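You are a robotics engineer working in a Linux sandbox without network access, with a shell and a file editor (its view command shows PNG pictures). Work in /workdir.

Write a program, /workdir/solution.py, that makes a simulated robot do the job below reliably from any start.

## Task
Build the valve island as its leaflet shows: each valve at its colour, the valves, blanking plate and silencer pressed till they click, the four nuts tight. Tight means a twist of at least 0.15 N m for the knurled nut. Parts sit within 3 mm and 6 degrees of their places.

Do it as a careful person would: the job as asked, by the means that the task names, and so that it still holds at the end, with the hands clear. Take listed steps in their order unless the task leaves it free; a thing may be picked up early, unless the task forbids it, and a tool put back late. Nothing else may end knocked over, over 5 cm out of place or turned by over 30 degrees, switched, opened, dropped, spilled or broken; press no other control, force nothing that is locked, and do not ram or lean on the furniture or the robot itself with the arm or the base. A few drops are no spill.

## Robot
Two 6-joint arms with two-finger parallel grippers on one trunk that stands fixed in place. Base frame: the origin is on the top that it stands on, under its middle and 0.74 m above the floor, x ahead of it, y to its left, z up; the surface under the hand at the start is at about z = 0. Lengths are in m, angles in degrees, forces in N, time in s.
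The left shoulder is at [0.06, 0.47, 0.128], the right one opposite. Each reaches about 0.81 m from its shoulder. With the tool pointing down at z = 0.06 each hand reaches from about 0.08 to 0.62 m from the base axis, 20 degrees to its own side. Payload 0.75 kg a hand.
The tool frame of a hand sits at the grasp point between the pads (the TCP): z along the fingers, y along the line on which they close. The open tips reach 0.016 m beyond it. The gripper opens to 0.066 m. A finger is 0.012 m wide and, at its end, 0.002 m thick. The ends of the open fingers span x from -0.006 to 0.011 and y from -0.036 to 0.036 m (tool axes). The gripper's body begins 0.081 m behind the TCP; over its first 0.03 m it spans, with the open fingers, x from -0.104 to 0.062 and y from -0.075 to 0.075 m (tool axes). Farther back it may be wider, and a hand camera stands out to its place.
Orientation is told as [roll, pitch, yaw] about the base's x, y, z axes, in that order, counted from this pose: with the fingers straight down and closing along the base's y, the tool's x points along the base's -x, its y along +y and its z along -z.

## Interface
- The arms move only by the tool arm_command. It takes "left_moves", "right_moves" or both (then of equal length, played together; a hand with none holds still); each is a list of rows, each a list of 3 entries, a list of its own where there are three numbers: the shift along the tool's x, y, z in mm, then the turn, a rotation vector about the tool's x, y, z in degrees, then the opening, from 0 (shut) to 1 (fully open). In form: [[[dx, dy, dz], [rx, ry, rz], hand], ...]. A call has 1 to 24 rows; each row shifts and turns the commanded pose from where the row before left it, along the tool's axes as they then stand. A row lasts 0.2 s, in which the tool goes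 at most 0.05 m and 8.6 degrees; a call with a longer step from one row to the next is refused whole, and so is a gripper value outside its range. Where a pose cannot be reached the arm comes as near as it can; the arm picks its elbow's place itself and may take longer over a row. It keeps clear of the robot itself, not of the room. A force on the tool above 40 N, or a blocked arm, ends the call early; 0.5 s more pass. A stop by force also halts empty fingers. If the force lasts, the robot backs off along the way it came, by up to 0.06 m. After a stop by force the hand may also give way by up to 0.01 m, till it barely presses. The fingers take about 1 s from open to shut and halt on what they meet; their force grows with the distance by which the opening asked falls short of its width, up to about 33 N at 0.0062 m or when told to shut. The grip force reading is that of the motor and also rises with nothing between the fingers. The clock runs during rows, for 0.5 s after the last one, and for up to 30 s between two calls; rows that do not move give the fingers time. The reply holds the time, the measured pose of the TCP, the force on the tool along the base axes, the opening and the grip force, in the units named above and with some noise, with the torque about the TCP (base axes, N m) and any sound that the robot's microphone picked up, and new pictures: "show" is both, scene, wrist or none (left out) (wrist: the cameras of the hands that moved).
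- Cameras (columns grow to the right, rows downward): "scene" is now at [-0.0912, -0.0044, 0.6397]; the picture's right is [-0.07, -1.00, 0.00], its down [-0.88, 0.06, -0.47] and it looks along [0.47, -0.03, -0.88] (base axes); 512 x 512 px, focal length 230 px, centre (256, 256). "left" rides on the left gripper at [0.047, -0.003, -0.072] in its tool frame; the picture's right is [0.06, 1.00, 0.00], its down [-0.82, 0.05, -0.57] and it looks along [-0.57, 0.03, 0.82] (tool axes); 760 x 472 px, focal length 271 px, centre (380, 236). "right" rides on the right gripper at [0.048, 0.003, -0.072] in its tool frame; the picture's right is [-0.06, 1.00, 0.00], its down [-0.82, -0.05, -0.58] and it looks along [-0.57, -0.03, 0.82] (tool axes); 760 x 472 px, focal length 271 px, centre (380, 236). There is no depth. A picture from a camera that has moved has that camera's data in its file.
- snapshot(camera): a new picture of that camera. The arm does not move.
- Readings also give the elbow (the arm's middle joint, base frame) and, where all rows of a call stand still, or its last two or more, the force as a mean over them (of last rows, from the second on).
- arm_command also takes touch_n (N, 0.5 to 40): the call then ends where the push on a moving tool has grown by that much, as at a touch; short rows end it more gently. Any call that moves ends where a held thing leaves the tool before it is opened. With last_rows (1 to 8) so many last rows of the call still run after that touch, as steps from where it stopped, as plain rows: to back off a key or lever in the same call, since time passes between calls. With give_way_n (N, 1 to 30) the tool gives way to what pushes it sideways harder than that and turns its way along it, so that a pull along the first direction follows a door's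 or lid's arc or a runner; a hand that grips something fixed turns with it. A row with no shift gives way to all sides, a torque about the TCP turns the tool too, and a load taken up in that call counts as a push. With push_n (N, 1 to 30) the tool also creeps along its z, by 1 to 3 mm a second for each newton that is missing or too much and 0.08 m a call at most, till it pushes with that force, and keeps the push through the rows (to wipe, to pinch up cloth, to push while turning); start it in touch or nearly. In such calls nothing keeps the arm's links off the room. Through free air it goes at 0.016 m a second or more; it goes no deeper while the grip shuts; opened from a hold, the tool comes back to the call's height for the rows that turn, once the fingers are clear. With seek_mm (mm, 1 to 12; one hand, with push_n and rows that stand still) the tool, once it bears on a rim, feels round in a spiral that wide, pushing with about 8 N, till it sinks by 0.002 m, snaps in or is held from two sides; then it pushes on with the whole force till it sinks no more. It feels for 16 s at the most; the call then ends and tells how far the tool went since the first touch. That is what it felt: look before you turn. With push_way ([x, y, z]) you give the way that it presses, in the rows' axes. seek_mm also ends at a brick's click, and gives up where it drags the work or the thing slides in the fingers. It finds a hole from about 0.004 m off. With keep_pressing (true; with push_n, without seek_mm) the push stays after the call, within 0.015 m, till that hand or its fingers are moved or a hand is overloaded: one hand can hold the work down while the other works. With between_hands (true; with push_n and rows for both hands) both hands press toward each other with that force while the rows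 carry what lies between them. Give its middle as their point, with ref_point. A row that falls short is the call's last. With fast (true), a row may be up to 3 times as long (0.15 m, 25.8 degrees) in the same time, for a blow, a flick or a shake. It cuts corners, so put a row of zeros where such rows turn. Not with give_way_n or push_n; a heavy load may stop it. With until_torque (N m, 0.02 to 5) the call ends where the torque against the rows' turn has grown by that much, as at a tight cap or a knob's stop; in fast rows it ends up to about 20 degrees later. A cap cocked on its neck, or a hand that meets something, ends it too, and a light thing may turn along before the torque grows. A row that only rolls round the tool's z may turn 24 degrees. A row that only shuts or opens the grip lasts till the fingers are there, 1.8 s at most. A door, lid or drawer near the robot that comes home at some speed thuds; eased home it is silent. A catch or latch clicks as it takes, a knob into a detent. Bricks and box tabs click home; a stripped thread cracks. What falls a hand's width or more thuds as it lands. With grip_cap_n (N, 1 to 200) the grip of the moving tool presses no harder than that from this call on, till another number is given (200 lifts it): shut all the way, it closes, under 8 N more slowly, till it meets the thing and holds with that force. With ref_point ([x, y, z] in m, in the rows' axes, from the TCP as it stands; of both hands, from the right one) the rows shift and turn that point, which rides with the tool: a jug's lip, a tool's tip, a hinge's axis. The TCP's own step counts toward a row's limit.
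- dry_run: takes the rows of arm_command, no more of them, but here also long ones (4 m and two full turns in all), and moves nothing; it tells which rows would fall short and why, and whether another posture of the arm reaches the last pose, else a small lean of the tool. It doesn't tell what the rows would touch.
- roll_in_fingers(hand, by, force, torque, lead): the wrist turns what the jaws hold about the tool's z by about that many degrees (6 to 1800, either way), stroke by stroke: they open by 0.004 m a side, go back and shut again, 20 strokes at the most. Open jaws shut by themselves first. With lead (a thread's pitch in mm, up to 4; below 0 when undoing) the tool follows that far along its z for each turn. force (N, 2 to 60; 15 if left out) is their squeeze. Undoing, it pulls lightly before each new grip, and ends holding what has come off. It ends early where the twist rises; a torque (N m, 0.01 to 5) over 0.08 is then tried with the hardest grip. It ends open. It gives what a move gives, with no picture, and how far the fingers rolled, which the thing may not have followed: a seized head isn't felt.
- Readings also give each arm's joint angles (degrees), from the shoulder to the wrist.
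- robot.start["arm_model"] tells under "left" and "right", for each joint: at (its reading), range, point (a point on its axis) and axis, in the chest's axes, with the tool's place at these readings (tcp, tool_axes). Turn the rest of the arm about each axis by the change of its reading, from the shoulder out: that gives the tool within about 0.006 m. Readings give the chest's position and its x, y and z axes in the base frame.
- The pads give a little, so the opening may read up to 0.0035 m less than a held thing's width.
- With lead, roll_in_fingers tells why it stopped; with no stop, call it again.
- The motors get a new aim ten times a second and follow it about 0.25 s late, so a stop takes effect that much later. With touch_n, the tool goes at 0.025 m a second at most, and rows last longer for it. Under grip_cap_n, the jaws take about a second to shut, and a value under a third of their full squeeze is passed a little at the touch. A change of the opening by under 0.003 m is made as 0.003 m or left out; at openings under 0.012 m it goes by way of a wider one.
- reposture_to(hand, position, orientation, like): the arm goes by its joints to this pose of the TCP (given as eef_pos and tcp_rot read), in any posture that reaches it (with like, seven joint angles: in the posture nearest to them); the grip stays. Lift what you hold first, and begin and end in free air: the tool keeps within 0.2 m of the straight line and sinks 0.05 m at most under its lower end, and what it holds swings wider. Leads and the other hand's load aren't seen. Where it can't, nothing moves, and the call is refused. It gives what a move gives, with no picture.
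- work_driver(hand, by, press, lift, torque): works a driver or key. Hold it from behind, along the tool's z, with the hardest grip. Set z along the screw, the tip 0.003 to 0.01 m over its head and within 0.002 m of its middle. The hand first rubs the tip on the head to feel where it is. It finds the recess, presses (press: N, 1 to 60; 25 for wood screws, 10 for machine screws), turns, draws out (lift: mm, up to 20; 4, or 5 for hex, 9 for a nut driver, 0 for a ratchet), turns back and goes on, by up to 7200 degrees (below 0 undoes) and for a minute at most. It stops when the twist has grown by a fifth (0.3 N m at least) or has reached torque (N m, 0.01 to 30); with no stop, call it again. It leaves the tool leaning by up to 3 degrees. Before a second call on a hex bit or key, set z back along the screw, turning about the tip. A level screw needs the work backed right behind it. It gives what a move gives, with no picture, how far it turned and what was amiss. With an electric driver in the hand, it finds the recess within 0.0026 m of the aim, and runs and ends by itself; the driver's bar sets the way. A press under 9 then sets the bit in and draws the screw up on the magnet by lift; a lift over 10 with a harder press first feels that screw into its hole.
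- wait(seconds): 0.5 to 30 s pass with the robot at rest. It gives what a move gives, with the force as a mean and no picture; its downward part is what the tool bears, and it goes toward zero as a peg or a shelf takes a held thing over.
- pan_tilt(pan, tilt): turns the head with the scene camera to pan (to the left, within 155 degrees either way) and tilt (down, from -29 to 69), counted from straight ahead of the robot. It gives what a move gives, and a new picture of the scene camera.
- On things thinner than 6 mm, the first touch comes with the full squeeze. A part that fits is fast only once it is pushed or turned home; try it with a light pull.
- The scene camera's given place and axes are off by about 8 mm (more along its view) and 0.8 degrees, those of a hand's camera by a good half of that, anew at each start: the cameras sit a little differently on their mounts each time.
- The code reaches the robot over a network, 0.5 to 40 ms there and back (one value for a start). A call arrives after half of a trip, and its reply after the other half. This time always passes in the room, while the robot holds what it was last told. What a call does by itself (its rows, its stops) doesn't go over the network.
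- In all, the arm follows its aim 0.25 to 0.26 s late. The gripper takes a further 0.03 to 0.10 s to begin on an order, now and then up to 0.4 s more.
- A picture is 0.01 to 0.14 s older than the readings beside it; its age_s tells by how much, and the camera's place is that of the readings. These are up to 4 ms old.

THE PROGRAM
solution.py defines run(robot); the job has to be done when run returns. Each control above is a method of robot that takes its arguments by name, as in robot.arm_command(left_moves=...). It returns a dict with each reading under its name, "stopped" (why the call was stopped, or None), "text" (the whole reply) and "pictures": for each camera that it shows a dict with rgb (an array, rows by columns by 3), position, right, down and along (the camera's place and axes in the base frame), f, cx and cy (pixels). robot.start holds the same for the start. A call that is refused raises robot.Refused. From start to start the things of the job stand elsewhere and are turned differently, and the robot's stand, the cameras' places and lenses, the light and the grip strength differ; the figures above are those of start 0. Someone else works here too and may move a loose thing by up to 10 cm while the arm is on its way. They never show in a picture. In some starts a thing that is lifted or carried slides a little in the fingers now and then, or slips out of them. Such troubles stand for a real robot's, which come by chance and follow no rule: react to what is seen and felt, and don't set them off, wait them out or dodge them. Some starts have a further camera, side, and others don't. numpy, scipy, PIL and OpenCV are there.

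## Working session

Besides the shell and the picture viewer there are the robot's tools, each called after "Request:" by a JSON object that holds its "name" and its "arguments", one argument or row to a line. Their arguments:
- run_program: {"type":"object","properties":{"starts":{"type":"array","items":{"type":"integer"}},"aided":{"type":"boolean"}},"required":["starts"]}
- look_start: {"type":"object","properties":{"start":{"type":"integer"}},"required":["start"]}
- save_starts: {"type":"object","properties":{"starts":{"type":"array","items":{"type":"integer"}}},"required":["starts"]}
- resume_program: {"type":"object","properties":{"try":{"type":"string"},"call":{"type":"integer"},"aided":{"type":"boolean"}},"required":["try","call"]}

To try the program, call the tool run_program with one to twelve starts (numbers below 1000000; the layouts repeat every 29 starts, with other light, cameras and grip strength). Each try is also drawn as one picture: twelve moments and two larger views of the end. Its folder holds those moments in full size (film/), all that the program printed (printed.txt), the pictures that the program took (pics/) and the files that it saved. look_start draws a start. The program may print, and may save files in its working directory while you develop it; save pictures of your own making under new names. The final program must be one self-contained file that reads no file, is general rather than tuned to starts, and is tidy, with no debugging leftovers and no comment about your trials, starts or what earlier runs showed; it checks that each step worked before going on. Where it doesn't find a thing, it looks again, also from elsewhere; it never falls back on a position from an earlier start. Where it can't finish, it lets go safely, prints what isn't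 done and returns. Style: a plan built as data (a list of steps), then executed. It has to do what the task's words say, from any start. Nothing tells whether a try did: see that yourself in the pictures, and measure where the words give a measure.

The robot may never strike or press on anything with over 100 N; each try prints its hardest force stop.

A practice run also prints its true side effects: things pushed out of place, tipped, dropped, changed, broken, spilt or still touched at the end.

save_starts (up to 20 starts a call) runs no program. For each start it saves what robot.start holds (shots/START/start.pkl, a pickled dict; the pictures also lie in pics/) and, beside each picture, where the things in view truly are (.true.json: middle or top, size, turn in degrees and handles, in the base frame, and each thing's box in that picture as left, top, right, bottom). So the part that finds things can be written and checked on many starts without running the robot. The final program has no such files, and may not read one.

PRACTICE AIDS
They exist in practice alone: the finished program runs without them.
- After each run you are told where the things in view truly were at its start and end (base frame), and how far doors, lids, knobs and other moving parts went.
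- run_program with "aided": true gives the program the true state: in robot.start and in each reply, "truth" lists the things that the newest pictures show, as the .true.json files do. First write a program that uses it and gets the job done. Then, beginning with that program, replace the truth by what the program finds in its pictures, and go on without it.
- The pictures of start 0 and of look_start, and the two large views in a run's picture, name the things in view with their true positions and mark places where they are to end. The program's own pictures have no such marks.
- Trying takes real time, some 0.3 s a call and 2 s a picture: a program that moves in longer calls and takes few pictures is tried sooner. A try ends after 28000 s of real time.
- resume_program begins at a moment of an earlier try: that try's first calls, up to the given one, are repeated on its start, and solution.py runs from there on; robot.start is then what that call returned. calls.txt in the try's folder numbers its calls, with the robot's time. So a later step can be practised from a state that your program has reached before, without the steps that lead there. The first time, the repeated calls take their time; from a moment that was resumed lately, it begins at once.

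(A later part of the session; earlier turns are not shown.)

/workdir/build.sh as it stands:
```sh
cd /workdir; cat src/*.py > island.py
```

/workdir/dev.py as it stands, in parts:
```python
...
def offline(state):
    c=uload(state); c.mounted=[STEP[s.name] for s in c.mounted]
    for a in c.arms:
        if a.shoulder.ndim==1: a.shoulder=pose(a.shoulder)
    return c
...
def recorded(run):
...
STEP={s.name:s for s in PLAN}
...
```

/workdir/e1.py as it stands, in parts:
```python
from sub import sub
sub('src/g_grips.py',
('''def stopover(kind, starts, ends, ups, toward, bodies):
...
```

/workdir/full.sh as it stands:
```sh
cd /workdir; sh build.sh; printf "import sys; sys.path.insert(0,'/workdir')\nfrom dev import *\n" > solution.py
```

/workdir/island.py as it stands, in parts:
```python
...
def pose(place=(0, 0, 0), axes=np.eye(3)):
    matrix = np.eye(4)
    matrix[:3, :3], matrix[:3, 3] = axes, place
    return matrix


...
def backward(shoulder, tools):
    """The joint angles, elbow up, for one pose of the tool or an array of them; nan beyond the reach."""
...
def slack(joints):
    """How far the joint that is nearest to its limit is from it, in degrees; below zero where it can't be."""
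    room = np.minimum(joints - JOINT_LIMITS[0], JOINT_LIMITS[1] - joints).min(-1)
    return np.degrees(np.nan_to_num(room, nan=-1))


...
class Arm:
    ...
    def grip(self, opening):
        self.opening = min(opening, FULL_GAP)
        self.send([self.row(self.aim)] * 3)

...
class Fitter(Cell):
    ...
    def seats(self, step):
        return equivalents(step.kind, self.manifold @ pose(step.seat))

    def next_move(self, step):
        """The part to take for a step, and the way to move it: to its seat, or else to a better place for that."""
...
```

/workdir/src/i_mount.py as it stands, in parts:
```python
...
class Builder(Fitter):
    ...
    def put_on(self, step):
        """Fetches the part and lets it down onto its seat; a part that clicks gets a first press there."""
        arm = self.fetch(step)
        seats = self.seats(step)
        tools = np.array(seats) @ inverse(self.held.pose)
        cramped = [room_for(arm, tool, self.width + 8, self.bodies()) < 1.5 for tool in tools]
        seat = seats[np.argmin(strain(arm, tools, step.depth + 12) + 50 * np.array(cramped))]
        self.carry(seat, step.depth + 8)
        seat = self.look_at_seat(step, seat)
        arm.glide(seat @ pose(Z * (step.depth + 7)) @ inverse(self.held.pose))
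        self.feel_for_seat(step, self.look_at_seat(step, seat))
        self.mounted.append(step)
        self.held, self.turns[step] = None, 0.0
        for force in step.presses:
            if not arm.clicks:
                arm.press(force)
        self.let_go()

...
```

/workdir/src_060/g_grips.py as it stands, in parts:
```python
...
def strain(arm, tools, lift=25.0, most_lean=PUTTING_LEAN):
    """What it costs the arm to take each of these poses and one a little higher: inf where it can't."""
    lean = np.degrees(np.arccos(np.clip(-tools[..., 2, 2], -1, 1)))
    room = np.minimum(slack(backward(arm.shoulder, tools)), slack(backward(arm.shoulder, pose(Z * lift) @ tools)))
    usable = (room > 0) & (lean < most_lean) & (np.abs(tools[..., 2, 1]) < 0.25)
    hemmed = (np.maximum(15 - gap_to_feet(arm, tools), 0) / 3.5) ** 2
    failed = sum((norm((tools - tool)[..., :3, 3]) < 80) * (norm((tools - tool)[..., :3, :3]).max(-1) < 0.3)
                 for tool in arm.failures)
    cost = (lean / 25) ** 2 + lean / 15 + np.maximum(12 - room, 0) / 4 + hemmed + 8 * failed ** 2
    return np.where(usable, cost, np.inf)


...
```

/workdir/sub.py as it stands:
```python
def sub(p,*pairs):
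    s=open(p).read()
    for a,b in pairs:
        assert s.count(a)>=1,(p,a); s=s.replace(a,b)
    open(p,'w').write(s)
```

Request:
{"name": "resume_program", "arguments": {
  "try": "058_start94",
  "call": 1356,
  "aided": true
}}

```text
start 94: the program ran to its end; ended at 2439 s after 186 calls; force stops 0; side effects: none; picture: runs/061_start94/film.png
truly, at the start (base frame, m): valve manifold middle [0.3, -0.118, 0.025], turned -86.0 degrees; solenoid coil middle [0.162, -0.151, 0.014], turned -62.0 degrees; solenoid coil middle [0.417, -0.137, 0.014], turned 5.0 degrees; solenoid coil middle [0.205, -0.461, 0.014], turned 37.0 degrees; solenoid coil middle [0.426, -0.505, 0.014], turned 90.0 degrees; red valve middle [0.363, 0.307, 0.015], turned -94.0 degrees; knurled nut middle [0.45, 0.219, 0.007], turned 160.0 degrees; green valve middle [0.137, 0.093, 0.015], turned -51.0 degrees; knurled nut middle [0.377, 0.191, 0.007], turned -112.0 degrees; yellow valve middle [0.096, 0.189, 0.015], turned 50.0 degrees; knurled nut middle [0.484, 0.317, 0.007], turned -112.0 degrees; blue valve middle [0.291, 0.162, 0.015], turned 124.0 degrees; knurled nut middle [0.367, 0.465, 0.007], turned -67.0 degrees; silencer middle [0.32, -0.415, 0.009], turned -121.0 degrees; blanking plate middle [0.202, -0.33, 0.01], turned 83.0 degrees; valve island leaflet middle [0.587, -0.127, 0.133], turned -79.0 degrees
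truly, at the end (base frame, m): valve manifold middle [0.3, -0.118, 0.025], turned -86.0 degrees; solenoid coil middle [0.322, -0.107, 0.08], turned -83.0 degrees; solenoid coil middle [0.314, -0.01, 0.08], turned -86.0 degrees; solenoid coil middle [0.326, -0.155, 0.08], turned -86.0 degrees; solenoid coil middle [0.319, -0.058, 0.08], turned -86.0 degrees; red valve middle [0.295, -0.012, 0.07], turned -86.0 degrees; knurled nut middle [0.316, -0.107, 0.101], turned 92.0 degrees; green valve middle [0.299, -0.06, 0.07], turned -85.0 degrees; knurled nut middle [0.313, -0.059, 0.101], turned -169.0 degrees; yellow valve middle [0.302, -0.108, 0.07], turned -86.0 degrees; knurled nut middle [0.309, -0.011, 0.101], turned 170.0 degrees; blue valve middle [0.306, -0.156, 0.07], turned -86.0 degrees; knurled nut middle [0.32, -0.155, 0.101], turned -169.0 degrees; silencer middle [0.321, -0.253, 0.063], turned 159.0 degrees; blanking plate middle [0.309, -0.204, 0.044], turned -86.0 degrees; silencer holder middle [0.38, -0.405, 0.009], turned -90.0 degrees
```

```bash
cd /workdir && grep -E "STEP|truth|present|squared|turned|stroke" runs/061_start94/out.txt | sed 's/np.float64//g' | awk '/stroke/{s=s" "$2"/"$3; next} {if(s){print "   strokes"s; s=""} print}' | awk '/truth/{t=$0; next} {print $0, (/present/? t:"")}' | cut -c1-190
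```

```text
   present 0.82 1.77 -3.5    truth [(-107, -2.0), (-10, 0.0), (-155, -5.0), (-58, 0.0)]
   present 0.7 1.61 -5.46    truth [(-107, -2.0), (-10, 0.0), (-155, -5.0), (-58, 0.0)]
   present 0.79 1.71 -5.92    truth [(-107, -2.0), (-10, 0.0), (-155, -5.0), (-58, 0.0)]
   present 0.86 1.77 -4.76    truth [(-107, -2.0), (-10, 0.0), (-155, -5.0), (-58, 0.0)]
STEP blue -5.1095148622868365 
   present 0.75 1.64 -6.51    truth [(-107, -2.0), (-10, 0.0), (-155, -5.0), (-58, 0.0)]
   present 0.84 1.77 -4.98    truth [(-107, -2.0), (-10, 0.0), (-155, -5.0), (-58, 0.0)]
   present 0.88 1.83 -5.3    truth [(-107, -2.0), (-10, 0.0), (-155, -5.0), (-58, 0.0)]
   present 0.78 1.72 -5.97    truth [(-107, -2.0), (-10, 0.0), (-155, -5.0), (-58, 0.0)]
   squared 27.0 -5.633079217255404 [ 0.22 -0.3   0.1   0.02  0.15  5.46] 
   turned 27.0 [ 0.22 -0.22  0.09  0.02  0.22  0.27] 
   present 0.71 1.6 -1.07    truth [(-107, -2.0), (-10, 0.0), (-155, 1.0), (-58, 0.0)]
   strokes 5.79/0.09 5.83/0.07 5.87/0.08 5.91/0.03 5.95/0.07 5.98/0.09 6.02/0.1 6.06/0.25 6.07/0.33 6.09/0.42 
   present 0.85 1.78 1.89    truth [(-107, -2.0), (-10, 0.0), (-155, 0.0), (-58, 0.0)]
   present 0.69 1.63 0.13    truth [(-107, -2.0), (-10, 0.0), (-155, 0.0), (-58, 0.0)]
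   present 0.82 1.75 0.03    truth [(-107, -2.0), (-10, 0.0), (-155, 0.0), (-58, 0.0)]
   present 0.93 1.82 0.39    truth [(-107, -2.0), (-10, 0.0), (-155, 0.0), (-58, 0.0)]
   present 0.83 1.69 -4.82    truth [(-107, -2.0), (-10, 0.0), (-155, 0.0), (-58, 0.0)]
   present 0.87 1.79 -2.83    truth [(-107, -2.0), (-10, 0.0), (-155, 0.0), (-58, 0.0)]
   present 0.81 1.79 -4.61    truth [(-107, -2.0), (-10, 0.0), (-155, 0.0), (-58, 0.0)]
   present 0.85 1.82 -2.19    truth [(-107, -2.0), (-10, 0.0), (-155, 0.0), (-58, 0.0)]
STEP yellow -3.72083748884791 
   present 0.74 1.63 -4.83    truth [(-107, -2.0), (-10, 0.0), (-155, 0.0), (-58, 0.0)]
   present 0.96 1.93 -2.13    truth [(-107, -2.0), (-10, 0.0), (-155, 0.0), (-58, 0.0)]
   present 0.45 1.32 -0.09    truth [(-107, -2.0), (-10, 0.0), (-155, 0.0), (-58, 0.0)]
   present 0.83 1.81 -2.54    truth [(-107, -2.0), (-10, 0.0), (-155, 0.0), (-58, 0.0)]
   squared 27.599999999999998 -8.334996171968896 [ 0.8   0.48 -0.21  0.03  0.27  8.34] 
   turned 27.2 [ 1.11  0.09 -0.14  0.12  0.37  0.36] 
   present 0.49 1.31 1.27    truth [(-107, 3.0), (-10, 0.0), (-155, 0.0), (-58, 0.0)]
   strokes 5.78/0.03 5.82/0.1 5.86/0.08 5.9/0.07 5.94/0.1 5.98/0.07 6.02/0.09 6.05/0.15 6.07/0.21 6.09/0.09 6.12/0.39 
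   present 0.88 1.81 3.79    truth [(-107, 3.0), (-10, 0.0), (-155, 0.0), (-58, 0.0)]
   present 0.75 1.65 2.42    truth [(-107, 3.0), (-10, 0.0), (-155, 0.0), (-58, 0.0)]
   present 0.8 1.73 2.06    truth [(-107, 3.0), (-10, 0.0), (-155, 0.0), (-58, 0.0)]
   present 0.9 1.74 0.87    truth [(-107, 3.0), (-10, 0.0), (-155, 0.0), (-58, 0.0)]
```

```bash
cd /workdir && sh full.sh && rm -rf src_060 && cp -r src src_062 && df -h /workdir | tail -1
```

```text
/dev/vda        252G  8.9G   73G  11% /
```

Request:
{"name": "run_program", "arguments": {
  "starts": [107,108,109,110,111,112,113,114]
}}

```text
start 107: the program ran to its end; ended at 1580 s after 1042 calls; force stops 0; side effects: none; picture: runs/062_start107/film.png
truly, at the start (base frame, m): valve manifold middle [0.278, 0.11, 0.025], turned -12.0 degrees; solenoid coil middle [0.247, -0.04, 0.014], turned 160.0 degrees; solenoid coil middle [0.095, -0.008, 0.014], turned 69.0 degrees; solenoid coil middle [0.52, -0.405, 0.014], turned 137.0 degrees; solenoid coil middle [0.344, -0.176, 0.014], turned -28.0 degrees; red valve middle [0.325, 0.402, 0.015], turned 151.0 degrees; knurled nut middle [0.379, 0.23, 0.007], turned -83.0 degrees; green valve middle [0.3, 0.236, 0.036], turned -112.0 degrees; knurled nut middle [0.44, 0.312, 0.007], turned 59.0 degrees; yellow valve middle [0.204, 0.556, 0.015], turned 159.0 degrees; knurled nut middle [0.547, 0.342, 0.007], turned -164.0 degrees; blue valve middle [0.209, 0.334, 0.036], turned -89.0 degrees; knurled nut middle [0.325, 0.527, 0.007], turned 0.0 degrees; silencer middle [0.306, -0.358, 0.009], turned -128.0 degrees; blanking plate middle [0.522, -0.285, 0.01], turned -70.0 degrees; silencer holder middle [0.38, -0.305, 0.009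], turned -90.0 degrees
truly, at the end (base frame, m): valve manifold middle [0.278, 0.11, 0.025], turned -12.0 degrees; solenoid coil middle [0.18, 0.155, 0.08], turned -11.0 degrees; solenoid coil middle [0.227, 0.144, 0.08], turned -12.0 degrees; solenoid coil middle [0.274, 0.135, 0.08], turned -12.0 degrees; solenoid coil middle [0.321, 0.124, 0.08], turned -12.0 degrees; red valve middle [0.176, 0.135, 0.07], turned -12.0 degrees; knurled nut middle [0.319, 0.119, 0.101], turned -107.0 degrees; green valve middle [0.223, 0.125, 0.07], turned -12.0 degrees; knurled nut middle [0.272, 0.129, 0.101], turned 54.0 degrees; yellow valve middle [0.27, 0.115, 0.07], turned -12.0 degrees; knurled nut middle [0.179, 0.148, 0.101], turned -171.0 degrees; blue valve middle [0.317, 0.105, 0.07], turned -11.0 degrees; knurled nut middle [0.226, 0.139, 0.101], turned 5.0 degrees; silencer middle [0.414, 0.093, 0.063], turned -142.0 degrees; blanking plate middle [0.364, 0.095, 0.044], turned -12.0 degrees; silencer holder middle [0.38, -0.305, 0.009], turned -90.0 degrees

start 108: the program ran to its end; ended at 1724 s after 1139 calls; force stops 0; side effects: none; picture: runs/062_start108/film.png
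truly, at the start (base frame, m): valve manifold middle [0.384, -0.055, 0.025], turned -73.0 degrees; solenoid coil middle [0.269, -0.374, 0.014], turned -129.0 degrees; solenoid coil middle [0.232, -0.191, 0.014], turned 6.0 degrees; solenoid coil middle [0.278, -0.271, 0.014], turned -102.0 degrees; solenoid coil middle [0.212, -0.483, 0.014], turned -26.0 degrees; red valve middle [0.238, 0.223, 0.036], turned -86.0 degrees; knurled nut middle [0.385, 0.195, 0.007], turned -13.0 degrees; green valve middle [0.201, 0.001, 0.015], turned -100.0 degrees; knurled nut middle [0.276, 0.295, 0.007], turned -84.0 degrees; yellow valve middle [0.273, 0.423, 0.015], turned -50.0 degrees; knurled nut middle [0.327, 0.236, 0.007], turned 40.0 degrees; blue valve middle [0.143, 0.3, 0.015], turned -144.0 degrees; knurled nut middle [0.31, 0.346, 0.007], turned -120.0 degrees; silencer middle [0.343, -0.452, 0.009], turned 117.0 degrees; blanking plate middle [0.363, -0.28, 0.01], turned 127.0 degrees; valve island leaflet middle [0.621, -0.111, 0.133], turned -92.0 degrees
truly, at the end (base frame, m): valve manifold middle [0.384, -0.054, 0.025], turned -73.0 degrees; solenoid coil middle [0.389, 0.009, 0.08], turned -73.0 degrees; solenoid coil middle [0.403, -0.037, 0.08], turned -73.0 degrees; solenoid coil middle [0.374, 0.054, 0.08], turned -73.0 degrees; solenoid coil middle [0.417, -0.083, 0.08], turned -74.0 degrees; red valve middle [0.355, 0.048, 0.07], turned -72.0 degrees; knurled nut middle [0.368, 0.052, 0.101], turned -70.0 degrees; green valve middle [0.369, 0.002, 0.07], turned -73.0 degrees; knurled nut middle [0.397, -0.04, 0.101], turned 106.0 degrees; yellow valve middle [0.384, -0.044, 0.07], turned -73.0 degrees; knurled nut middle [0.411, -0.086, 0.101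], turned -17.0 degrees; blue valve middle [0.398, -0.09, 0.07], turned -73.0 degrees; knurled nut middle [0.383, 0.006, 0.101], turned 148.0 degrees; silencer middle [0.435, -0.181, 0.063], turned 161.0 degrees; blanking plate middle [0.412, -0.135, 0.044], turned -73.0 degrees; silencer holder middle [0.38, -0.355, 0.009], turned -90.0 degrees

start 109: the program ran to its end; ended at 1828 s after 1119 calls; force stops 0; side effects: none; picture: runs/062_start109/film.png
truly, at the start (base frame, m): valve manifold middle [0.214, 0.016, 0.025], turned -90.0 degrees; solenoid coil middle [0.124, 0.002, 0.014], turned 109.0 degrees; solenoid coil middle [0.117, -0.216, 0.014], turned 145.0 degrees; solenoid coil middle [0.308, -0.112, 0.014], turned -57.0 degrees; solenoid coil middle [0.203, -0.281, 0.014], turned 5.0 degrees; red valve middle [0.227, 0.344, 0.015], turned -162.0 degrees; knurled nut middle [0.298, 0.183, 0.007], turned 165.0 degrees; green valve middle [0.1, 0.206, 0.015], turned 17.0 degrees; knurled nut middle [0.28, 0.255, 0.007], turned -115.0 degrees; yellow valve middle [0.304, 0.514, 0.015], turned 139.0 degrees; knurled nut middle [0.207, 0.236, 0.007], turned -3.0 degrees; blue valve middle [0.016, 0.302, 0.015], turned 90.0 degrees; knurled nut middle [0.386, 0.295, 0.007], turned -180.0 degrees; silencer middle [0.238, -0.421, 0.009], turned 148.0 degrees; blanking plate middle [0.284, -0.237, 0.01], turned -67.0 degrees; valve island leaflet middle [0.518, 0.028, 0.133], turned -95.0 degrees
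truly, at the end (base frame, m): valve manifold middle [0.214, 0.016, 0.025], turned -90.0 degrees; solenoid coil middle [0.237, 0.121, 0.08], turned -91.0 degrees; solenoid coil middle [0.236, 0.025, 0.08], turned -91.0 degrees; solenoid coil middle [0.236, 0.073, 0.08], turned -92.0 degrees; solenoid coil middle [0.237, -0.022, 0.08], turned -91.0 degrees; red valve middle [0.217, 0.122, 0.07], turned -90.0 degrees; knurled nut middle [0.231, -0.022, 0.101], turned 92.0 degrees; green valve middle [0.217, 0.074, 0.07], turned -90.0 degrees; knurled nut middle [0.231, 0.074, 0.101], turned 158.0 degrees; yellow valve middle [0.217, 0.026, 0.07], turned -90.0 degrees; knurled nut middle [0.231, 0.026, 0.101], turned -79.0 degrees; blue valve middle [0.217, -0.022, 0.07], turned -91.0 degrees; knurled nut middle [0.231, 0.122, 0.101], turned 95.0 degrees; silencer middle [0.225, -0.12, 0.063], turned -15.0 degrees; blanking plate middle [0.217, -0.07, 0.044], turned -90.0 degrees; silencer holder middle [0.28, -0.305, 0.009], turned -90.0 degrees
green valve: the left arm was stopped in row 9 (left hand): the held thing left the tool; the commanded pose is now the measured one
blanking plate: the right arm was stopped in row 4 (right hand): the held thing left the tool; the commanded pose is now the measured one
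green coil: the fingers don't hold the coil as they should

start 110: the program ran to its end; ended at 1838 s after 1161 calls; force stops 1, the hardest at 44 N; side effects: none; picture: runs/062_start110/film.png
truly, at the start (base frame, m): valve manifold middle [0.204, -0.091, 0.025], turned -103.0 degrees; solenoid coil middle [0.393, -0.16, 0.014], turned 45.0 degrees; solenoid coil middle [0.29, -0.352, 0.014], turned -27.0 degrees; solenoid coil middle [0.333, -0.277, 0.014], turned 70.0 degrees; solenoid coil middle [0.054, -0.176, 0.014], turned 89.0 degrees; red valve middle [0.295, 0.29, 0.036], turned -83.0 degrees; knurled nut middle [0.344, 0.137, 0.007], turned -50.0 degrees; green valve middle [0.338, 0.044, 0.036], turned -105.0 degrees; knurled nut middle [0.377, 0.194, 0.007], turned 81.0 degrees; yellow valve middle [0.087, 0.231, 0.015], turned 129.0 degrees; knurled nut middle [0.497, 0.267, 0.007], turned 114.0 degrees; blue valve middle [0.197, 0.258, 0.015], turned -166.0 degrees; knurled nut middle [0.296, 0.403, 0.007], turned 147.0 degrees; silencer middle [0.417, -0.486, 0.009], turned 167.0 degrees; blanking plate middle [0.462, -0.318, 0.01], turned -22.0 degrees; valve island leaflet middle [0.627, -0.026, 0.133], turned -87.0 degrees
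truly, at the end (base frame, m): valve manifold middle [0.204, -0.091, 0.025], turned -103.0 degrees; solenoid coil middle [0.252, 0.006, 0.08], turned -104.0 degrees; solenoid coil middle [0.241, -0.04, 0.08], turned -105.0 degrees; solenoid coil middle [0.218, -0.134, 0.08], turned -104.0 degrees; solenoid coil middle [0.23, -0.087, 0.08], turned -104.0 degrees; red valve middle [0.232, 0.011, 0.07], turned -103.0 degrees; knurled nut middle [0.212, -0.133, 0.101], turned -32.0 degrees; green valve middle [0.221, -0.036, 0.07], turned -104.0 degrees; knurled nut middle [0.245, 0.008, 0.101], turned -16.0 degrees; yellow valve middle [0.209, -0.083, 0.07], turned -103.0 degrees; knurled nut middle [0.223, -0.086, 0.101], turned -163.0 degrees; blue valve middle [0.198, -0.129, 0.07], turned -103.0 degrees; knurled nut middle [0.234, -0.039, 0.101], turned -9.0 degrees; silencer middle [0.183, -0.227, 0.063], turned -14.0 degrees; blanking plate middle [0.187, -0.176, 0.044], turned -103.0 degrees; silencer holder middle [0.38, -0.405, 0.009], turned -90.0 degrees
blue nut: the left arm is at the end of its reach
blue nut: the left arm is at the end of its reach
blue nut: the left arm is at the end of its reach
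blue nut: the left arm is at the end of its reach

start 111: the program ran to its end; ended at 1811 s after 1187 calls; force stops 0; side effects: none; picture: runs/062_start111/film.png
truly, at the start (base frame, m): valve manifold middle [0.22, 0.097, 0.025], turned -136.0 degrees; solenoid coil middle [0.447, -0.294, 0.014], turned -172.0 degrees; solenoid coil middle [0.317, -0.251, 0.014], turned -60.0 degrees; solenoid coil middle [0.354, -0.398, 0.014], turned -137.0 degrees; solenoid coil middle [0.242, -0.115, 0.014], turned -20.0 degrees; red valve middle [0.24, 0.478, 0.015], turned -66.0 degrees; knurled nut middle [0.334, 0.364, 0.007], turned 115.0 degrees; green valve middle [0.177, 0.279, 0.036], turned -81.0 degrees; knurled nut middle [0.404, 0.25, 0.007], turned 80.0 degrees; yellow valve middle [0.339, 0.449, 0.015], turned 47.0 degrees; knurled nut middle [0.44, 0.373, 0.007], turned -86.0 degrees; blue valve middle [0.203, 0.33, 0.036], turned -92.0 degrees; knurled nut middle [0.449, 0.479, 0.007], turned 173.0 degrees; silencer middle [0.377, -0.322, 0.009], turned -87.0 degrees; blanking plate middle [0.354, -0.166, 0.01], turned 53.0 degrees; silencer holder middle [0.38, -0.255, 0.009], turned -90.0 degrees
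truly, at the end (base frame, m): valve manifold middle [0.219, 0.098, 0.025], turned -136.0 degrees; solenoid coil middle [0.242, 0.088, 0.08], turned -136.0 degrees; solenoid coil middle [0.276, 0.121, 0.08], turned -137.0 degrees; solenoid coil middle [0.207, 0.055, 0.08], turned -137.0 degrees; solenoid coil middle [0.311, 0.154, 0.08], turned -137.0 degrees; red valve middle [0.297, 0.169, 0.07], turned -136.0 degrees; knurled nut middle [0.203, 0.059, 0.101], turned -3.0 degrees; green valve middle [0.263, 0.136, 0.07], turned -136.0 degrees; knurled nut middle [0.238, 0.092, 0.101], turned -22.0 degrees; yellow valve middle [0.228, 0.102, 0.07], turned -137.0 degrees; knurled nut middle [0.272, 0.125, 0.101], turned 163.0 degrees; blue valve middle [0.193, 0.069, 0.07], turned -137.0 degrees; knurled nut middle [0.307, 0.159, 0.101], turned 66.0 degrees; silencer middle [0.128, -0.005, 0.063], turned -44.0 degrees; blanking plate middle [0.159, 0.036, 0.044], turned -136.0 degrees; silencer holder middle [0.38, -0.255, 0.009], turned -90.0 degrees

start 112: the program ran to its end; ended at 1652 s after 1090 calls; force stops 1, the hardest at 40 N; side effects: none; picture: runs/062_start112/film.png
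truly, at the start (base frame, m): valve manifold middle [0.247, 0.003, 0.025], turned 170.0 degrees; solenoid coil middle [0.215, -0.333, 0.014], turned 97.0 degrees; solenoid coil middle [0.236, -0.165, 0.014], turned -6.0 degrees; solenoid coil middle [0.316, -0.31, 0.014], turned 45.0 degrees; solenoid coil middle [0.436, -0.535, 0.014], turned 155.0 degrees; red valve middle [0.201, 0.299, 0.036], turned -95.0 degrees; knurled nut middle [0.422, 0.163, 0.007], turned -171.0 degrees; green valve middle [0.283, 0.135, 0.015], turned -156.0 degrees; knurled nut middle [0.196, 0.102, 0.007], turned -86.0 degrees; yellow valve middle [0.248, 0.399, 0.015], turned 109.0 degrees; knurled nut middle [0.284, 0.291, 0.007], turned -106.0 degrees; blue valve middle [0.099, 0.245, 0.015], turned -152.0 degrees; knurled nut middle [0.399, 0.232, 0.007], turned 0.0 degrees; silencer middle [0.481, -0.446, 0.009], turned -8.0 degrees; blanking plate middle [0.398, -0.26, 0.01], turned 96.0 degrees; valve island leaflet middle [0.58, -0.028, 0.133], turned -82.0 degrees
truly, at the end (base frame, m): valve manifold middle [0.247, 0.003, 0.025], turned 170.0 degrees; solenoid coil middle [0.206, -0.013, 0.08], turned 169.0 degrees; solenoid coil middle [0.253, -0.021, 0.08], turned 169.0 degrees; solenoid coil middle [0.347, -0.037, 0.08], turned 170.0 degrees; solenoid coil middle [0.299, -0.029, 0.08], turned 170.0 degrees; red valve middle [0.35, -0.017, 0.07], turned 171.0 degrees; knurled nut middle [0.206, -0.007, 0.101], turned -85.0 degrees; green valve middle [0.303, -0.009, 0.07], turned 171.0 degrees; knurled nut middle [0.348, -0.031, 0.101], turned -40.0 degrees; yellow valve middle [0.256, -0.001, 0.07], turned 171.0 degrees; knurled nut middle [0.301, -0.023, 0.101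], turned -121.0 degrees; blue valve middle [0.208, 0.007, 0.07], turned 171.0 degrees; knurled nut middle [0.254, -0.015, 0.101], turned -170.0 degrees; silencer middle [0.111, 0.015, 0.063], turned -95.0 degrees; blanking plate middle [0.161, 0.015, 0.044], turned 170.0 degrees; silencer holder middle [0.33, -0.405, 0.009], turned -90.0 degrees

start 113: the program ran to its end; ended at 1822 s after 1178 calls; force stops 0; side effects: none; picture: runs/062_start113/film.png
truly, at the start (base frame, m): valve manifold middle [0.169, -0.124, 0.025], turned -108.0 degrees; solenoid coil middle [0.385, -0.075, 0.014], turned -123.0 degrees; solenoid coil middle [0.371, -0.22, 0.014], turned -147.0 degrees; solenoid coil middle [0.288, -0.448, 0.014], turned 131.0 degrees; solenoid coil middle [0.435, -0.58, 0.014], turned -101.0 degrees; red valve middle [0.212, 0.247, 0.015], turned -160.0 degrees; knurled nut middle [0.373, -0.002, 0.007], turned 148.0 degrees; green valve middle [0.178, 0.127, 0.015], turned -170.0 degrees; knurled nut middle [0.395, 0.181, 0.007], turned 9.0 degrees; yellow valve middle [0.089, 0.275, 0.015], turned -114.0 degrees; knurled nut middle [0.477, 0.189, 0.007], turned 85.0 degrees; blue valve middle [0.292, 0.165, 0.036], turned -106.0 degrees; knurled nut middle [0.383, 0.349, 0.007], turned -23.0 degrees; silencer middle [0.559, -0.333, 0.009], turned -75.0 degrees; blanking plate middle [0.406, -0.305, 0.01], turned -38.0 degrees; valve island leaflet middle [0.634, -0.061, 0.133], turned -99.0 degrees
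truly, at the end (base frame, m): valve manifold middle [0.169, -0.124, 0.025], turned -108.0 degrees; solenoid coil middle [0.209, -0.077, 0.08], turned -108.0 degrees; solenoid coil middle [0.195, -0.123, 0.08], turned -107.0 degrees; solenoid coil middle [0.18, -0.168, 0.08], turned -108.0 degrees; solenoid coil middle [0.224, -0.031, 0.08], turned -108.0 degrees; red valve middle [0.204, -0.025, 0.07], turned -108.0 degrees; knurled nut middle [0.218, -0.029, 0.101], turned 57.0 degrees; green valve middle [0.19, -0.071, 0.07], turned -108.0 degrees; knurled nut middle [0.203, -0.075, 0.101], turned 92.0 degrees; yellow valve middle [0.175, -0.116, 0.07], turned -108.0 degrees; knurled nut middle [0.188, -0.121, 0.101], turned -175.0 degrees; blue valve middle [0.161, -0.162, 0.07], turned -108.0 degrees; knurled nut middle [0.174, -0.166, 0.101], turned -128.0 degrees; silencer middle [0.138, -0.258, 0.063], turned -33.0 degrees; blanking plate middle [0.146, -0.208, 0.044], turned -108.0 degrees; silencer holder middle [0.38, -0.405, 0.009], turned -90.0 degrees

start 114: the program ran to its end; ended at 1677 s after 1083 calls; force stops 1, the hardest at 40 N; side effects: none; picture: runs/062_start114/film.png
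truly, at the start (base frame, m): valve manifold middle [0.282, -0.085, 0.025], turned 166.0 degrees; solenoid coil middle [0.176, -0.567, 0.014], turned -27.0 degrees; solenoid coil middle [0.435, -0.448, 0.014], turned 1.0 degrees; solenoid coil middle [0.214, -0.209, 0.014], turned -152.0 degrees; solenoid coil middle [0.281, -0.43, 0.014], turned 167.0 degrees; red valve middle [0.209, 0.256, 0.015], turned -144.0 degrees; knurled nut middle [0.308, 0.078, 0.007], turned -4.0 degrees; green valve middle [0.108, 0.062, 0.015], turned -131.0 degrees; knurled nut middle [0.428, 0.093, 0.007], turned 129.0 degrees; yellow valve middle [0.229, 0.382, 0.015], turned -131.0 degrees; knurled nut middle [0.294, 0.125, 0.007], turned 2.0 degrees; blue valve middle [0.375, 0.158, 0.036], turned -100.0 degrees; knurled nut middle [0.449, 0.235, 0.007], turned -60.0 degrees; silencer middle [0.444, -0.313, 0.009], turned -73.0 degrees; blanking plate middle [0.322, -0.226, 0.01], turned -64.0 degrees; valve island leaflet middle [0.615, -0.05, 0.133], turned -83.0 degrees
truly, at the end (base frame, m): valve manifold middle [0.282, -0.085, 0.025], turned 166.0 degrees; solenoid coil middle [0.239, -0.098, 0.08], turned 165.0 degrees; solenoid coil middle [0.286, -0.11, 0.08], turned 166.0 degrees; solenoid coil middle [0.332, -0.121, 0.08], turned 166.0 degrees; solenoid coil middle [0.379, -0.132, 0.08], turned 166.0 degrees; red valve middle [0.383, -0.113, 0.07], turned 166.0 degrees; knurled nut middle [0.38, -0.126, 0.101], turned 138.0 degrees; green valve middle [0.337, -0.101, 0.07], turned 166.0 degrees; knurled nut middle [0.24, -0.092, 0.101], turned 119.0 degrees; yellow valve middle [0.29, -0.09, 0.07], turned 166.0 degrees; knurled nut middle [0.333, -0.115,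 0.101], turned -164.0 degrees; blue valve middle [0.243, -0.078, 0.07], turned 166.0 degrees; knurled nut middle [0.287, -0.103, 0.101], turned 116.0 degrees; silencer middle [0.146, -0.063, 0.063], turned 110.0 degrees; blanking plate middle [0.197, -0.067, 0.044], turned 166.0 degrees; silencer holder middle [0.38, -0.405, 0.009], turned -90.0 degrees
```

```bash
cd /workdir && sh show.sh 062_start110 "STEP blue nut" 80 | cut -c1-210
```

```text
#147 STEP blue nut
move nut [368 214 7] left 5.7 23 lean 15 None
#149 near 0.83 [0 -0.1 0.3 -0.1 0 0]
#150 gripped 0.81 81 [0.1 0.3 0.4 0 0.1 0]
TROUBLE blue nut the left arm is at the end of its reach
#151 manifold 0.84 0.95 [209 -93]
#152 identify [366 196 0] nut [370 200 7] [1 6.8] 0.93
move nut [370 200 7] left 5.7 23 lean 15 None
#154 near 0.81 [-0.2 -0.2 0.3 -0.1 0 0.1]
#155 gripped 0.84 81 [-1 0.5 0.4 0.1 0.1 0]
TROUBLE blue nut the left arm is at the end of its reach
#156 manifold 0.84 0.96 [209 -93]
#157 identify [368 194 0] nut [371 198 7] [1 6.5] 0.97
move nut [371 198 7] left 5.7 23 lean 15 None
#159 near 0.74 [0.1 -0.1 0.2 -0.1 0 0]
#160 gripped 0.78 75 [0.3 0.1 0.6 -0.2 0 0]
TROUBLE blue nut the left arm is at the end of its reach
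#161 manifold 0.84 0.95 [209 -93]
#162 identify [369 194 0] nut [371 200 7] [1 6.9] 0.96
move nut [371 200 7] left 5.7 23 lean 15 None
#164 near 0.86 [0.1 0.1 0.3 -0.2 0 0.2]
#165 gripped 0.86 83 [-0.8 0.1 0.5 0 -0.1 0]
TROUBLE blue nut the left arm is at the end of its reach
#166 manifold 0.84 0.96 [209 -93]
MARK blue_nut 1621.2
STEP blue nut
#167 identify [368 196 0] nut [370 200 7] [1 7] 0.99
 identify [294 12 0] red valve [265 34 15] [0 0.2] 0.25
move nut [370 200 7] left 5.7 23 lean 15 None
#169 near 0.87 [-0.3 0 0.2 0.1 0.1 0]
#170 gripped 0.93 91 [-1 0.3 0.3 0.5 0 0]
#171 held 0.94 91 [0 -0.1 -0.2 0.3 0 0] island 0.67 211 [-0.3 0 0.3 0 0 -0.1] rel [-3.4 0.4 26.1 0.5 0 -0.4]
#172 held 0.95 92 [0 0.1 0 0.1 0 0] island 0.61 175 [-0.2 0.2 0.2 0 0 -0.3] rel [-1.7 1.6 16.7 0.3 -0.1 -0.1]
 entry [0.6 0 16.1 0 0.1 0.3]
 down nut [-0.1 0.3 7.3 -0.6 -0.2 0]
#173 island 0.66 312 [-0.1 0.4 0.1 0 0 -0.2]
#174 island 0.62 239 [-0.5 0.5 -0.1 0.1 -0.1 -0.2]
 nut 0.79 [-0.3 -0.6] -0.3 [0.7 -1.6 23.6]
 strokes 0.86/0.02
#175 island 0.59 231 [-0.5 0.2 -0.2 0 0 0]
 nut 0.81 [0.1 -0.5] 0.6 [-0.3 -0.8 23.8]
 strokes 1.72/0.06
#176 island 0.61 224 [-0.3 0.3 -0.3 0.1 0 0]
 nut 0.78 [0 -0.5] 0.5 [0.1 0.3 23.3]
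 strokes 2.58/0.02
#177 island 0.54 204 [-0.4 0.5 -0.2 0 0 0]
 nut 0.79 [0.1 -0.5] 0.4 [-0.2 -1.1 22.7]
 strokes 3.44/-0.01
#178 island 0.64 238 [-0.3 0.6 -0.4 0 0 -0.1]
 nut 0.76 [-0.4 -0.3] -0.2 [-0.7 0.1 24]
 strokes 4.29/0.04
#179 island 0.62 225 [-0.2 0.4 -0.1 0.1 0 -0.1]
 nut 0.72 [-0.2 -0.3] -0.1 [0.1 -0.2 22.8]
 strokes 5.15/0.06
#180 island 0.63 233 [-0.2 0.1 -0.2 0.1 -0.1 0]
 nut 0.74 [0.1 -0.3] 0.3 [0.5 -1.1 23.6]
 strokes 5.5/0.02 5.54/0.04 5.58/0.08 5.62/-0.0 5.65/0.05 5.69/0.1 5.73/0.08 5.77/-0.01 5.81/0.06 5.85/0.07 5.89/0.07 5.93/0.03 5.97/0.01 6.0/0.01
#181 island 0.7 260 [-0.1 0.4 -0.2 0.1 0 -0.2]
 nut 0.7 [0 -0.3] 0.3 [-0.7 -0.1 24]
 strokes 6.04/0.0 6.08/0.22 6.09/0.36
#182 island 0.49 230 [-0.8 0.4 -0.2 0 0 -0.4]
 nut 0.67 [0.1 0] 0.0 [0.8 0.2 22.6]
#183 island 0.65 429 [-0.3 0.2 -0.1 0 0 -0.3]
 present 0.48 1.34 0.7
MARK blue_nut 1830.7
```

```bash
cd /workdir && sh show.sh 062_start109 "STEP green coil" 22 | cut -c1-210; grep -B3 -A3 "force" runs/062_start11[024]/out.txt | grep -v miss | cut -c1-220 | head -40; sed -n 1,137p src/a_geometry.py
```

```text
#92 STEP green coil
#93 identify [208 -277 0] coil [206 -281 14] [1 7.9] 0.84
#94 identify [310 -111 0] coil [312 -113 14] [1 8] 0.92
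 identify [276 -128 0] silencer [277 -155 9] [0 0.1] 0.14
#95 identify [123 -215 0] coil [121 -217 14] [1 7.8] 0.75
move coil [121 -217 14] right 3.6 28 lean 15 None
#97 near 0.76 [-0.1 -0.1 0.4 -0.1 0.1 0.3]
#98 gripped 0.73 70 [0.4 0.4 0.3 0 0 -1]
 ! 770.5 | stopped in row 6 (right hand): the held thing left the tool ([125.3, -208.6, 51.2], [-0.8, -3.8, 0.5], 0.0)
TROUBLE green coil the fingers don't hold the coil as they should
#99 manifold 0.83 0.93 [222 11]
#100 identify [207 -279 0] coil [206 -281 14] [1 7.9] 0.8
 identify [281 -300 0] holder [284 -306 9] [1 8.4] 0.97
#101 identify [310 -111 0] coil [312 -113 14] [1 7.8] 0.83
 identify [278 -100 0] red valve [260 -129 36] [0 0.1] 0.12
move coil [312 -113 14] right 3.6 28 lean 15 None
#102 identify [284 -16 0] silencer [317 -49 9] [0 0] 0.01
 identify [282 -96 0] blanking plate [273 -119 30] [0 0.3] 0.46
#103 near 0.73 [0 -0.1 0.4 -0.1 0 -0.4]
#104 gripped 0.45 44 [0.6 0.4 0 0.1 -0.1 0.6]
#105 held 0.98 108 [0.1 0.1 0.2 0 0 0.1] island 0.76 370 [0.5 0.3 -0.2 0.1 0 -0.1] rel [-1.8 -3.2 59.9 -0.4 0 0.5]
#106 held 0.94 103 [0 0 0 0 0 0.1] island 0.73 360 [0.4 0.4 -0.2 0.1 0.1 -0.1] rel [0.1 -1.1 44.4 -0.2 -0.5 0]
runs/062_start110/out.txt-      lowered [ -0.51   0.12 -12.49]
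runs/062_start110/out.txt-   down blanking plate [-0.43 -0.28  1.45 -0.06  0.49  0.03]
runs/062_start110/out.txt-      pressed 20 [-1.8 -2.1 29.2] 0 [ 187.56 -172.27   56.12]
runs/062_start110/out.txt:   ! time_s: 496.3 | heard: snap | stopped in row 5 (right hand): the force on the tool passed its limit at 44 N (the readings are from after the stop); the commanded pose is now the measured on
runs/062_start110/out.txt-      pressed 30 [-0.2 -3.9 -4.5] 1 [ 187.42 -172.16   55.74]
runs/062_start110/out.txt-MARK blanking_plate 503.3
runs/062_start110/out.txt-STEP red coil
--
runs/062_start112/out.txt-      lowered [ 1.2  -0.11 -9.56]
runs/062_start112/out.txt-   down red valve [-1.11  0.46  4.11  0.48  0.55  0.02]
runs/062_start112/out.txt-      pressed 20 [-2.5  4.1 22.1] 0 [354.45 -15.1   67.55]
runs/062_start112/out.txt:   ! time_s: 198.5 | heard: snap | stopped in row 6 (left hand): the force on the tool passed its limit at 40 N (the readings are from after the stop); the commanded pose is now the measured one
runs/062_start112/out.txt-      pressed 30 [-1.8  3.5 -2.4] 1 [354.46 -15.48  66.11]
runs/062_start112/out.txt-MARK red_valve 204.6
runs/062_start112/out.txt-STEP green valve
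--
runs/062_start114/out.txt-#view 103 right
runs/062_start114/out.txt-   held 0.81 97 [ 0.01  0.07  0.1  -0.05 -0.29 -0.05]
runs/062_start114/out.txt-      sank 5.5 [ 0.32  0.43 -5.51]
runs/062_start114/out.txt:   ! time_s: 776.4 | stopped in row 2 (right hand): the force on the tool passed its limit at 40 N (the readings are from after the stop); the commanded pose is now the measured one ([195.4, -34
runs/062_start114/out.txt-      lowered [ 0.74  0.51 -5.92]
runs/062_start114/out.txt-move coil [ 196. -349.   14.] right 0.7 28 lean 0 None
runs/062_start114/out.txt-#view 104 right
"""Builds the valve island.

Lengths are in mm, forces in N, and poses are 4 x 4 matrices in the base frame. The parts are found by
drawing their shapes and comparing the drawings with the pictures. The manifold doubles as the gauge on
which each arm's joint offsets and camera mount are measured before the work begins.
"""
import functools
import itertools
import math
from collections import namedtuple

import cv2
import numpy as np
from scipy.optimize import least_squares
from scipy.spatial.transform import Rotation

cv2.setNumThreads(1)


# ---------------------------------------------------------------- poses

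X, Y, Z = np.eye(3)


def rotation(vector):
    """The matrix of a rotation vector in radians."""
    return cv2.Rodrigues(np.array(vector, float))[0]


def turn(axis, degrees):
    """The pose that turns about an axis through the origin."""
    return pose(axes=rotation(np.asarray(axis) * math.radians(degrees)))


def pose(place=(0, 0, 0), axes=np.eye(3)):
    matrix = np.eye(4)
    matrix[:3, :3], matrix[:3, 3] = axes, place
    return matrix


def inverse(matrix):
    return pose(-matrix[:3, :3].T @ matrix[:3, 3], matrix[:3, :3].T)


def apply(matrix, points):
    return np.asarray(points) @ matrix[:3, :3].T + matrix[:3, 3]


def as_pose(six):
    """The pose of a shift and a rotation vector."""
    return pose(six[:3], rotation(six[3:]))


def as_six(matrix):
    return np.r_[matrix[:3, 3], Rotation.from_matrix(matrix[:3, :3]).as_rotvec()]


def norm(vectors):
    return np.linalg.norm(vectors, axis=-1)


def unit(vectors):
    return vectors / (norm(vectors)[..., None] + 1e-12)


def angle(a, b):
    """The angle between two directions, in degrees."""
    return math.degrees(math.acos(np.clip(unit(a) @ unit(b), -1, 1)))


def lattice(radius, spacing, u, v):
    """Shifts along two directions that fill a square."""
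    ticks = np.arange(-(radius // spacing), radius // spacing + 1) * spacing
    return np.array([a * u + b * v for a in ticks for b in ticks])


def apart(a, b, points):
    """How far the points of a thing lie apart at most between two of its poses."""
    return norm(apply(a, points) - apply(b, points)).max()


def heading(direction):
    return math.degrees(math.atan2(direction[1], direction[0]))


# ---------------------------------------------------------------- the arms' kinematics

SHOULDER = {"left": pose([60, 470, 128]), "right": pose([60, -470, 128])}
JOINT_SIGNS = {"left": np.array([-1, 1, 1, -1, 1, -1]), "right": np.ones(6)}
UPPER_ARM, FOREARM, HAND = np.array([59.55, 0, 300]), 300.0, 200.0
TOOL_ON_FLANGE = np.array([[0, 0, 1.0], [0, 1, 0], [-1, 0, 0]])
FINGERS_DOWN = np.diag([-1.0, 1, -1])
JOINT_LIMITS = np.radians([[-165, -95, 22, -150, 12, -170], [165, 67, 170, 150, 123, 170]])


def chain(shoulder, joints):
    """The tool's pose, and the places of the elbow and the wrist."""
    waist = rotation(Z * joints[0])
    upper = waist @ rotation(Y * joints[1])
    fore = upper @ rotation(Y * (joints[2] - math.pi / 2))
    rolled = fore @ rotation(X * joints[3])
    hand = rolled @ rotation(Y * joints[4])
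    elbow = upper @ UPPER_ARM
    wrist = elbow + fore[:, 0] * FOREARM
    tool = pose(wrist + hand[:, 0] * HAND, hand @ rotation(X * joints[5]) @ TOOL_ON_FLANGE)
    return shoulder @ tool, apply(shoulder, elbow), apply(shoulder, wrist)


def forward(shoulder, joints):
    return chain(shoulder, joints)[0]


def backward(shoulder, tools):
    """The joint angles, elbow up, for one pose of the tool or an array of them; nan beyond the reach."""
    tools = inverse(shoulder) @ tools
    wrist = tools[..., :3, 3] - HAND * tools[..., :3, 2]
    upper, span = norm(UPPER_ARM), norm(wrist)
    span = np.where((span > 20) & (span < upper + FOREARM), span, np.nan)
    crook = math.atan2(UPPER_ARM[0], UPPER_ARM[2])
    waist = np.arctan2(wrist[..., 1], wrist[..., 0])
    lift = (np.arctan2(norm(wrist[..., :2]), wrist[..., 2]) - crook
            - np.arccos((upper ** 2 + span ** 2 - FOREARM ** 2) / (2 * upper * span)))
    elbow = math.pi + crook - np.arccos((upper ** 2 + FOREARM ** 2 - span ** 2) / (2 * upper * FOREARM))
    pitch = lift + elbow - math.pi / 2
    ahead = np.stack([np.cos(waist) * np.cos(pitch), np.sin(waist) * np.cos(pitch), -np.sin(pitch)], -1)
    left = np.stack([-np.sin(waist), np.cos(waist), 0 * waist], -1)
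    m = np.stack([ahead, left, np.cross(ahead, left)], -2) @ tools[..., :3, :3] @ TOOL_ON_FLANGE.T
    return np.stack([waist, lift, elbow, np.arctan2(m[..., 1, 0], -m[..., 2, 0]),
                     np.arccos(np.clip(m[..., 0, 0], -1, 1)), np.arctan2(m[..., 0, 1], m[..., 0, 2])], -1)


def slack(joints):
    """How far the joint that is nearest to its limit is from it, in degrees; below zero where it can't be."""
    room = np.minimum(joints - JOINT_LIMITS[0], JOINT_LIMITS[1] - joints).min(-1)
    return np.degrees(np.nan_to_num(room, nan=-1))
```

```bash
cd /workdir && cat > t104.py <<'E'
from dev import *
c=offline('runs/062_start110/yellow_nut.pkl'); c.__class__=Builder
step=STEP['blue nut']; rows=recorded('runs/062_start110')
c.loose=rows[149]['loose']
t,w=c.next_move(step); print(w.arm.side,round(w.cost,1),w.grip.width,None if w.stop is None else w.stop[:3,3].round())
tools=np.array(c.seats(step))@w.grip.pose; a=c.arms[0]
print(slack(backward(a.shoulder,tools)).round(1)); print(slack(backward(a.shoulder,pose(Z*24)@tools)).round(1))
E
python t104.py; python - <<'E'
from sub import sub
sub('src/g_grips.py',
('''    cost = (lean / 25) ** 2 + lean / 15 + np.maximum(12 - room, 0) / 4 + hemmed + 8 * failed ** 2
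''','''    stretched = np.maximum(12 - room, 0) / 4 + np.maximum(3.5 - room, 0) ** 2
    cost = (lean / 25) ** 2 + lean / 15 + stretched + hemmed + 8 * failed ** 2
'''))
sub('src/i_mount.py',
('''        seat = seats[np.argmin(strain(arm, tools, step.depth + 12) + 50 * np.array(cramped))]
''','''        costs = np.minimum(strain(arm, tools, step.depth + 12), 500 - slack(backward(arm.shoulder, tools)))
        seat = seats[np.argmin(costs + 50 * np.array(cramped))]
'''))
E
sh build.sh; python t104.py; head -30 t90.py
```

```text
left 5.7 23 None
[-57.3 -57.3 -57.3 -57.3 -57.3   7.5  10.5   5.7 -57.3 -57.3 -57.3 -57.3 -57.3 -57.3 -57.3 -57.3 -57.3 -57.3]
[-57.3 -57.3 -57.3 -57.3 -57.3  -9.    0.1 -57.3 -57.3 -57.3 -57.3 -57.3 -57.3 -57.3 -57.3 -57.3 -57.3 -57.3]
left 5.3 23 [345.  25.   0.]
[-57.3 -57.3 -57.3 -57.3 -57.3 -57.3 -57.3 -57.3 -57.3 -57.3 -57.3 -57.3 -57.3 -57.3 -57.3 -57.3 -57.3 -57.3]
[-57.3 -57.3 -57.3 -57.3 -57.3 -57.3 -57.3 -57.3 -57.3 -57.3 -57.3 -57.3 -57.3 -57.3 -57.3 -57.3 -57.3 -57.3]
from t85 import *
import glob,json
def truth(n):
    f=[f for f in glob.glob('shots/*/pics/*scene.true.json') if int(f.split('/')[1])%29==n][0]
    j=json.load(open(f)); return j if isinstance(j,list) else j.get('things') or j.get('truth')
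KIND={'solenoid coil':'coil','knurled nut':'nut','silencer holder':'holder'}
def layout(c,n,rng,jitter):
    c.loose=[]; c.mounted=[]; L=truth(n); c.leaflet=pose([520,0,0])@turn(Z,-90)
    for t in L:
        p=np.array(t['centre'])*1000*[1,1,0]
        if t['name']=='valve manifold': c.manifold=pose(p)@turn(Z,t['yaw']+rng.uniform(-1,1)*jitter); c.manifold=c.manifold@pose([5,3,0])
        if 'leaflet' in t['name']: c.leaflet=pose(p)@turn(Z,t['yaw'])@pose([0,-70,0])
    for t in L:
        k=KIND.get(t['name'],t['name'])
        if k not in UPS: continue
        p=np.array(t['centre'])*1000
        for i in range(200):
            up=UPS[k][0][0] if k not in VALVES or p[2]>30 else X*rng.choice([-1,1])
            q=p*[1,1,0]+np.r_[rng.uniform(-1,1,2)*jitter*(1+i/30),0]*(k!='holder')
            th=Thing(k,pose(q)@turn(Z,rng.uniform(0,360))@resting(k,up),1); P=apply(th.pose,th.body.shape.corners)
            foot=min(norm(q[:2]-f) for f,_ in FEET[1:])
            if clearance(np.c_[P,np.zeros(len(P))],c.bodies(),np.inf)>6 and foot>(163 if k in VALVES else 143): break
        c.loose.append(th)
def play(c):
    notes=[]; moves=0
    for step in PLAN:
        for i in range(6):
            try: thing,way=c.next_move(step)
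            except Trouble as e: notes.append(f'{step.name}: {e}'); break
            if not way: notes.append(f'{step.name}: NONE {[t.middle.round()[:2].tolist() for t in c.loose if t.kind==step.kind]}'); break
```

```bash
cd /workdir && sed -n 30,60p t90.py; tail -12 t90.out | cut -c1-200
```

```text
            if not way: notes.append(f'{step.name}: NONE {[t.middle.round()[:2].tolist() for t in c.loose if t.kind==step.kind]}'); break
            moves+=1
            g=[float(gap_to_feet(way.arm,w@way.grip.pose)) for w in (way.start,way.stop) if w is not None]
            if min(g)<6: notes.append(f'{step.name}: gap {min(g):.0f} at {thing.middle.round()[:2]} cost {way.cost:.0f}')
            if way.stop is None: c.loose.remove(thing); break
            thing.pose=way.stop
        else: notes.append(step.name+': LOOP')
        c.mounted.append(step)
    return moves,notes
if __name__=='__main__':
    c=state('054_start78',22)
    for seed in range(int(sys.argv[1]),int(sys.argv[2])):
        layout(c,seed%29,np.random.default_rng(seed),20); t0=time.time(); print(seed,*play(c),'%.0fs'%(time.time()-t0),flush=True)
31 17 ['blue nut: NONE []'] 19s
32 20 [] 19s
33 20 [] 20s
34 18 [] 15s
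35 19 ['blue valve: gap 0 at [131. 278.] cost 37'] 19s
36 17 ['silencer: NONE [[336.0, -398.0]]', 'blue nut: NONE []'] 16s
37 20 [] 19s
38 20 [] 22s
39 19 [] 17s
40 19 [] 18s
41 19 [] 20s
42 19 [] 17s
```

```bash
cd /workdir && (timeout 550 python t90.py 0 22 > o1.txt & timeout 550 python t90.py 22 43 > o2.txt; wait); cat o1.txt o2.txt > t90.new; join <(cut -d' ' -f1,2 t90.out | sort -k1,1) <(sort -k1,1 t90.new) | sort -n | awk '$2!=$3 || $4!="[]"' | cut -c1-200; wc -l t90.out t90.new; grep -v "\[\] [0-9]*s" t90.out
```

```text
1 21 21 ['yellow valve: gap -0 at [191. 332.] cost 47'] 17s
2 16 16 ['blue nut: NONE []'] 13s
7 21 21 ['blue nut: NONE []'] 15s
18 19 20 [] 14s
31 17 17 ['blue nut: NONE []'] 16s
35 19 19 ['blue valve: gap 4 at [131. 278.] cost 38'] 15s
36 17 17 ['silencer: NONE [[336.0, -398.0]]', 'blue nut: NONE []'] 11s
  43 t90.out
  43 t90.new
  86 total
1 21 ['yellow valve: gap -13 at [191. 332.] cost 47'] 21s
2 16 ['blue nut: NONE []'] 16s
7 21 ['blue nut: NONE []'] 18s
31 17 ['blue nut: NONE []'] 19s
35 19 ['blue valve: gap 0 at [131. 278.] cost 37'] 19s
36 17 ['silencer: NONE [[336.0, -398.0]]', 'blue nut: NONE []'] 16s
```

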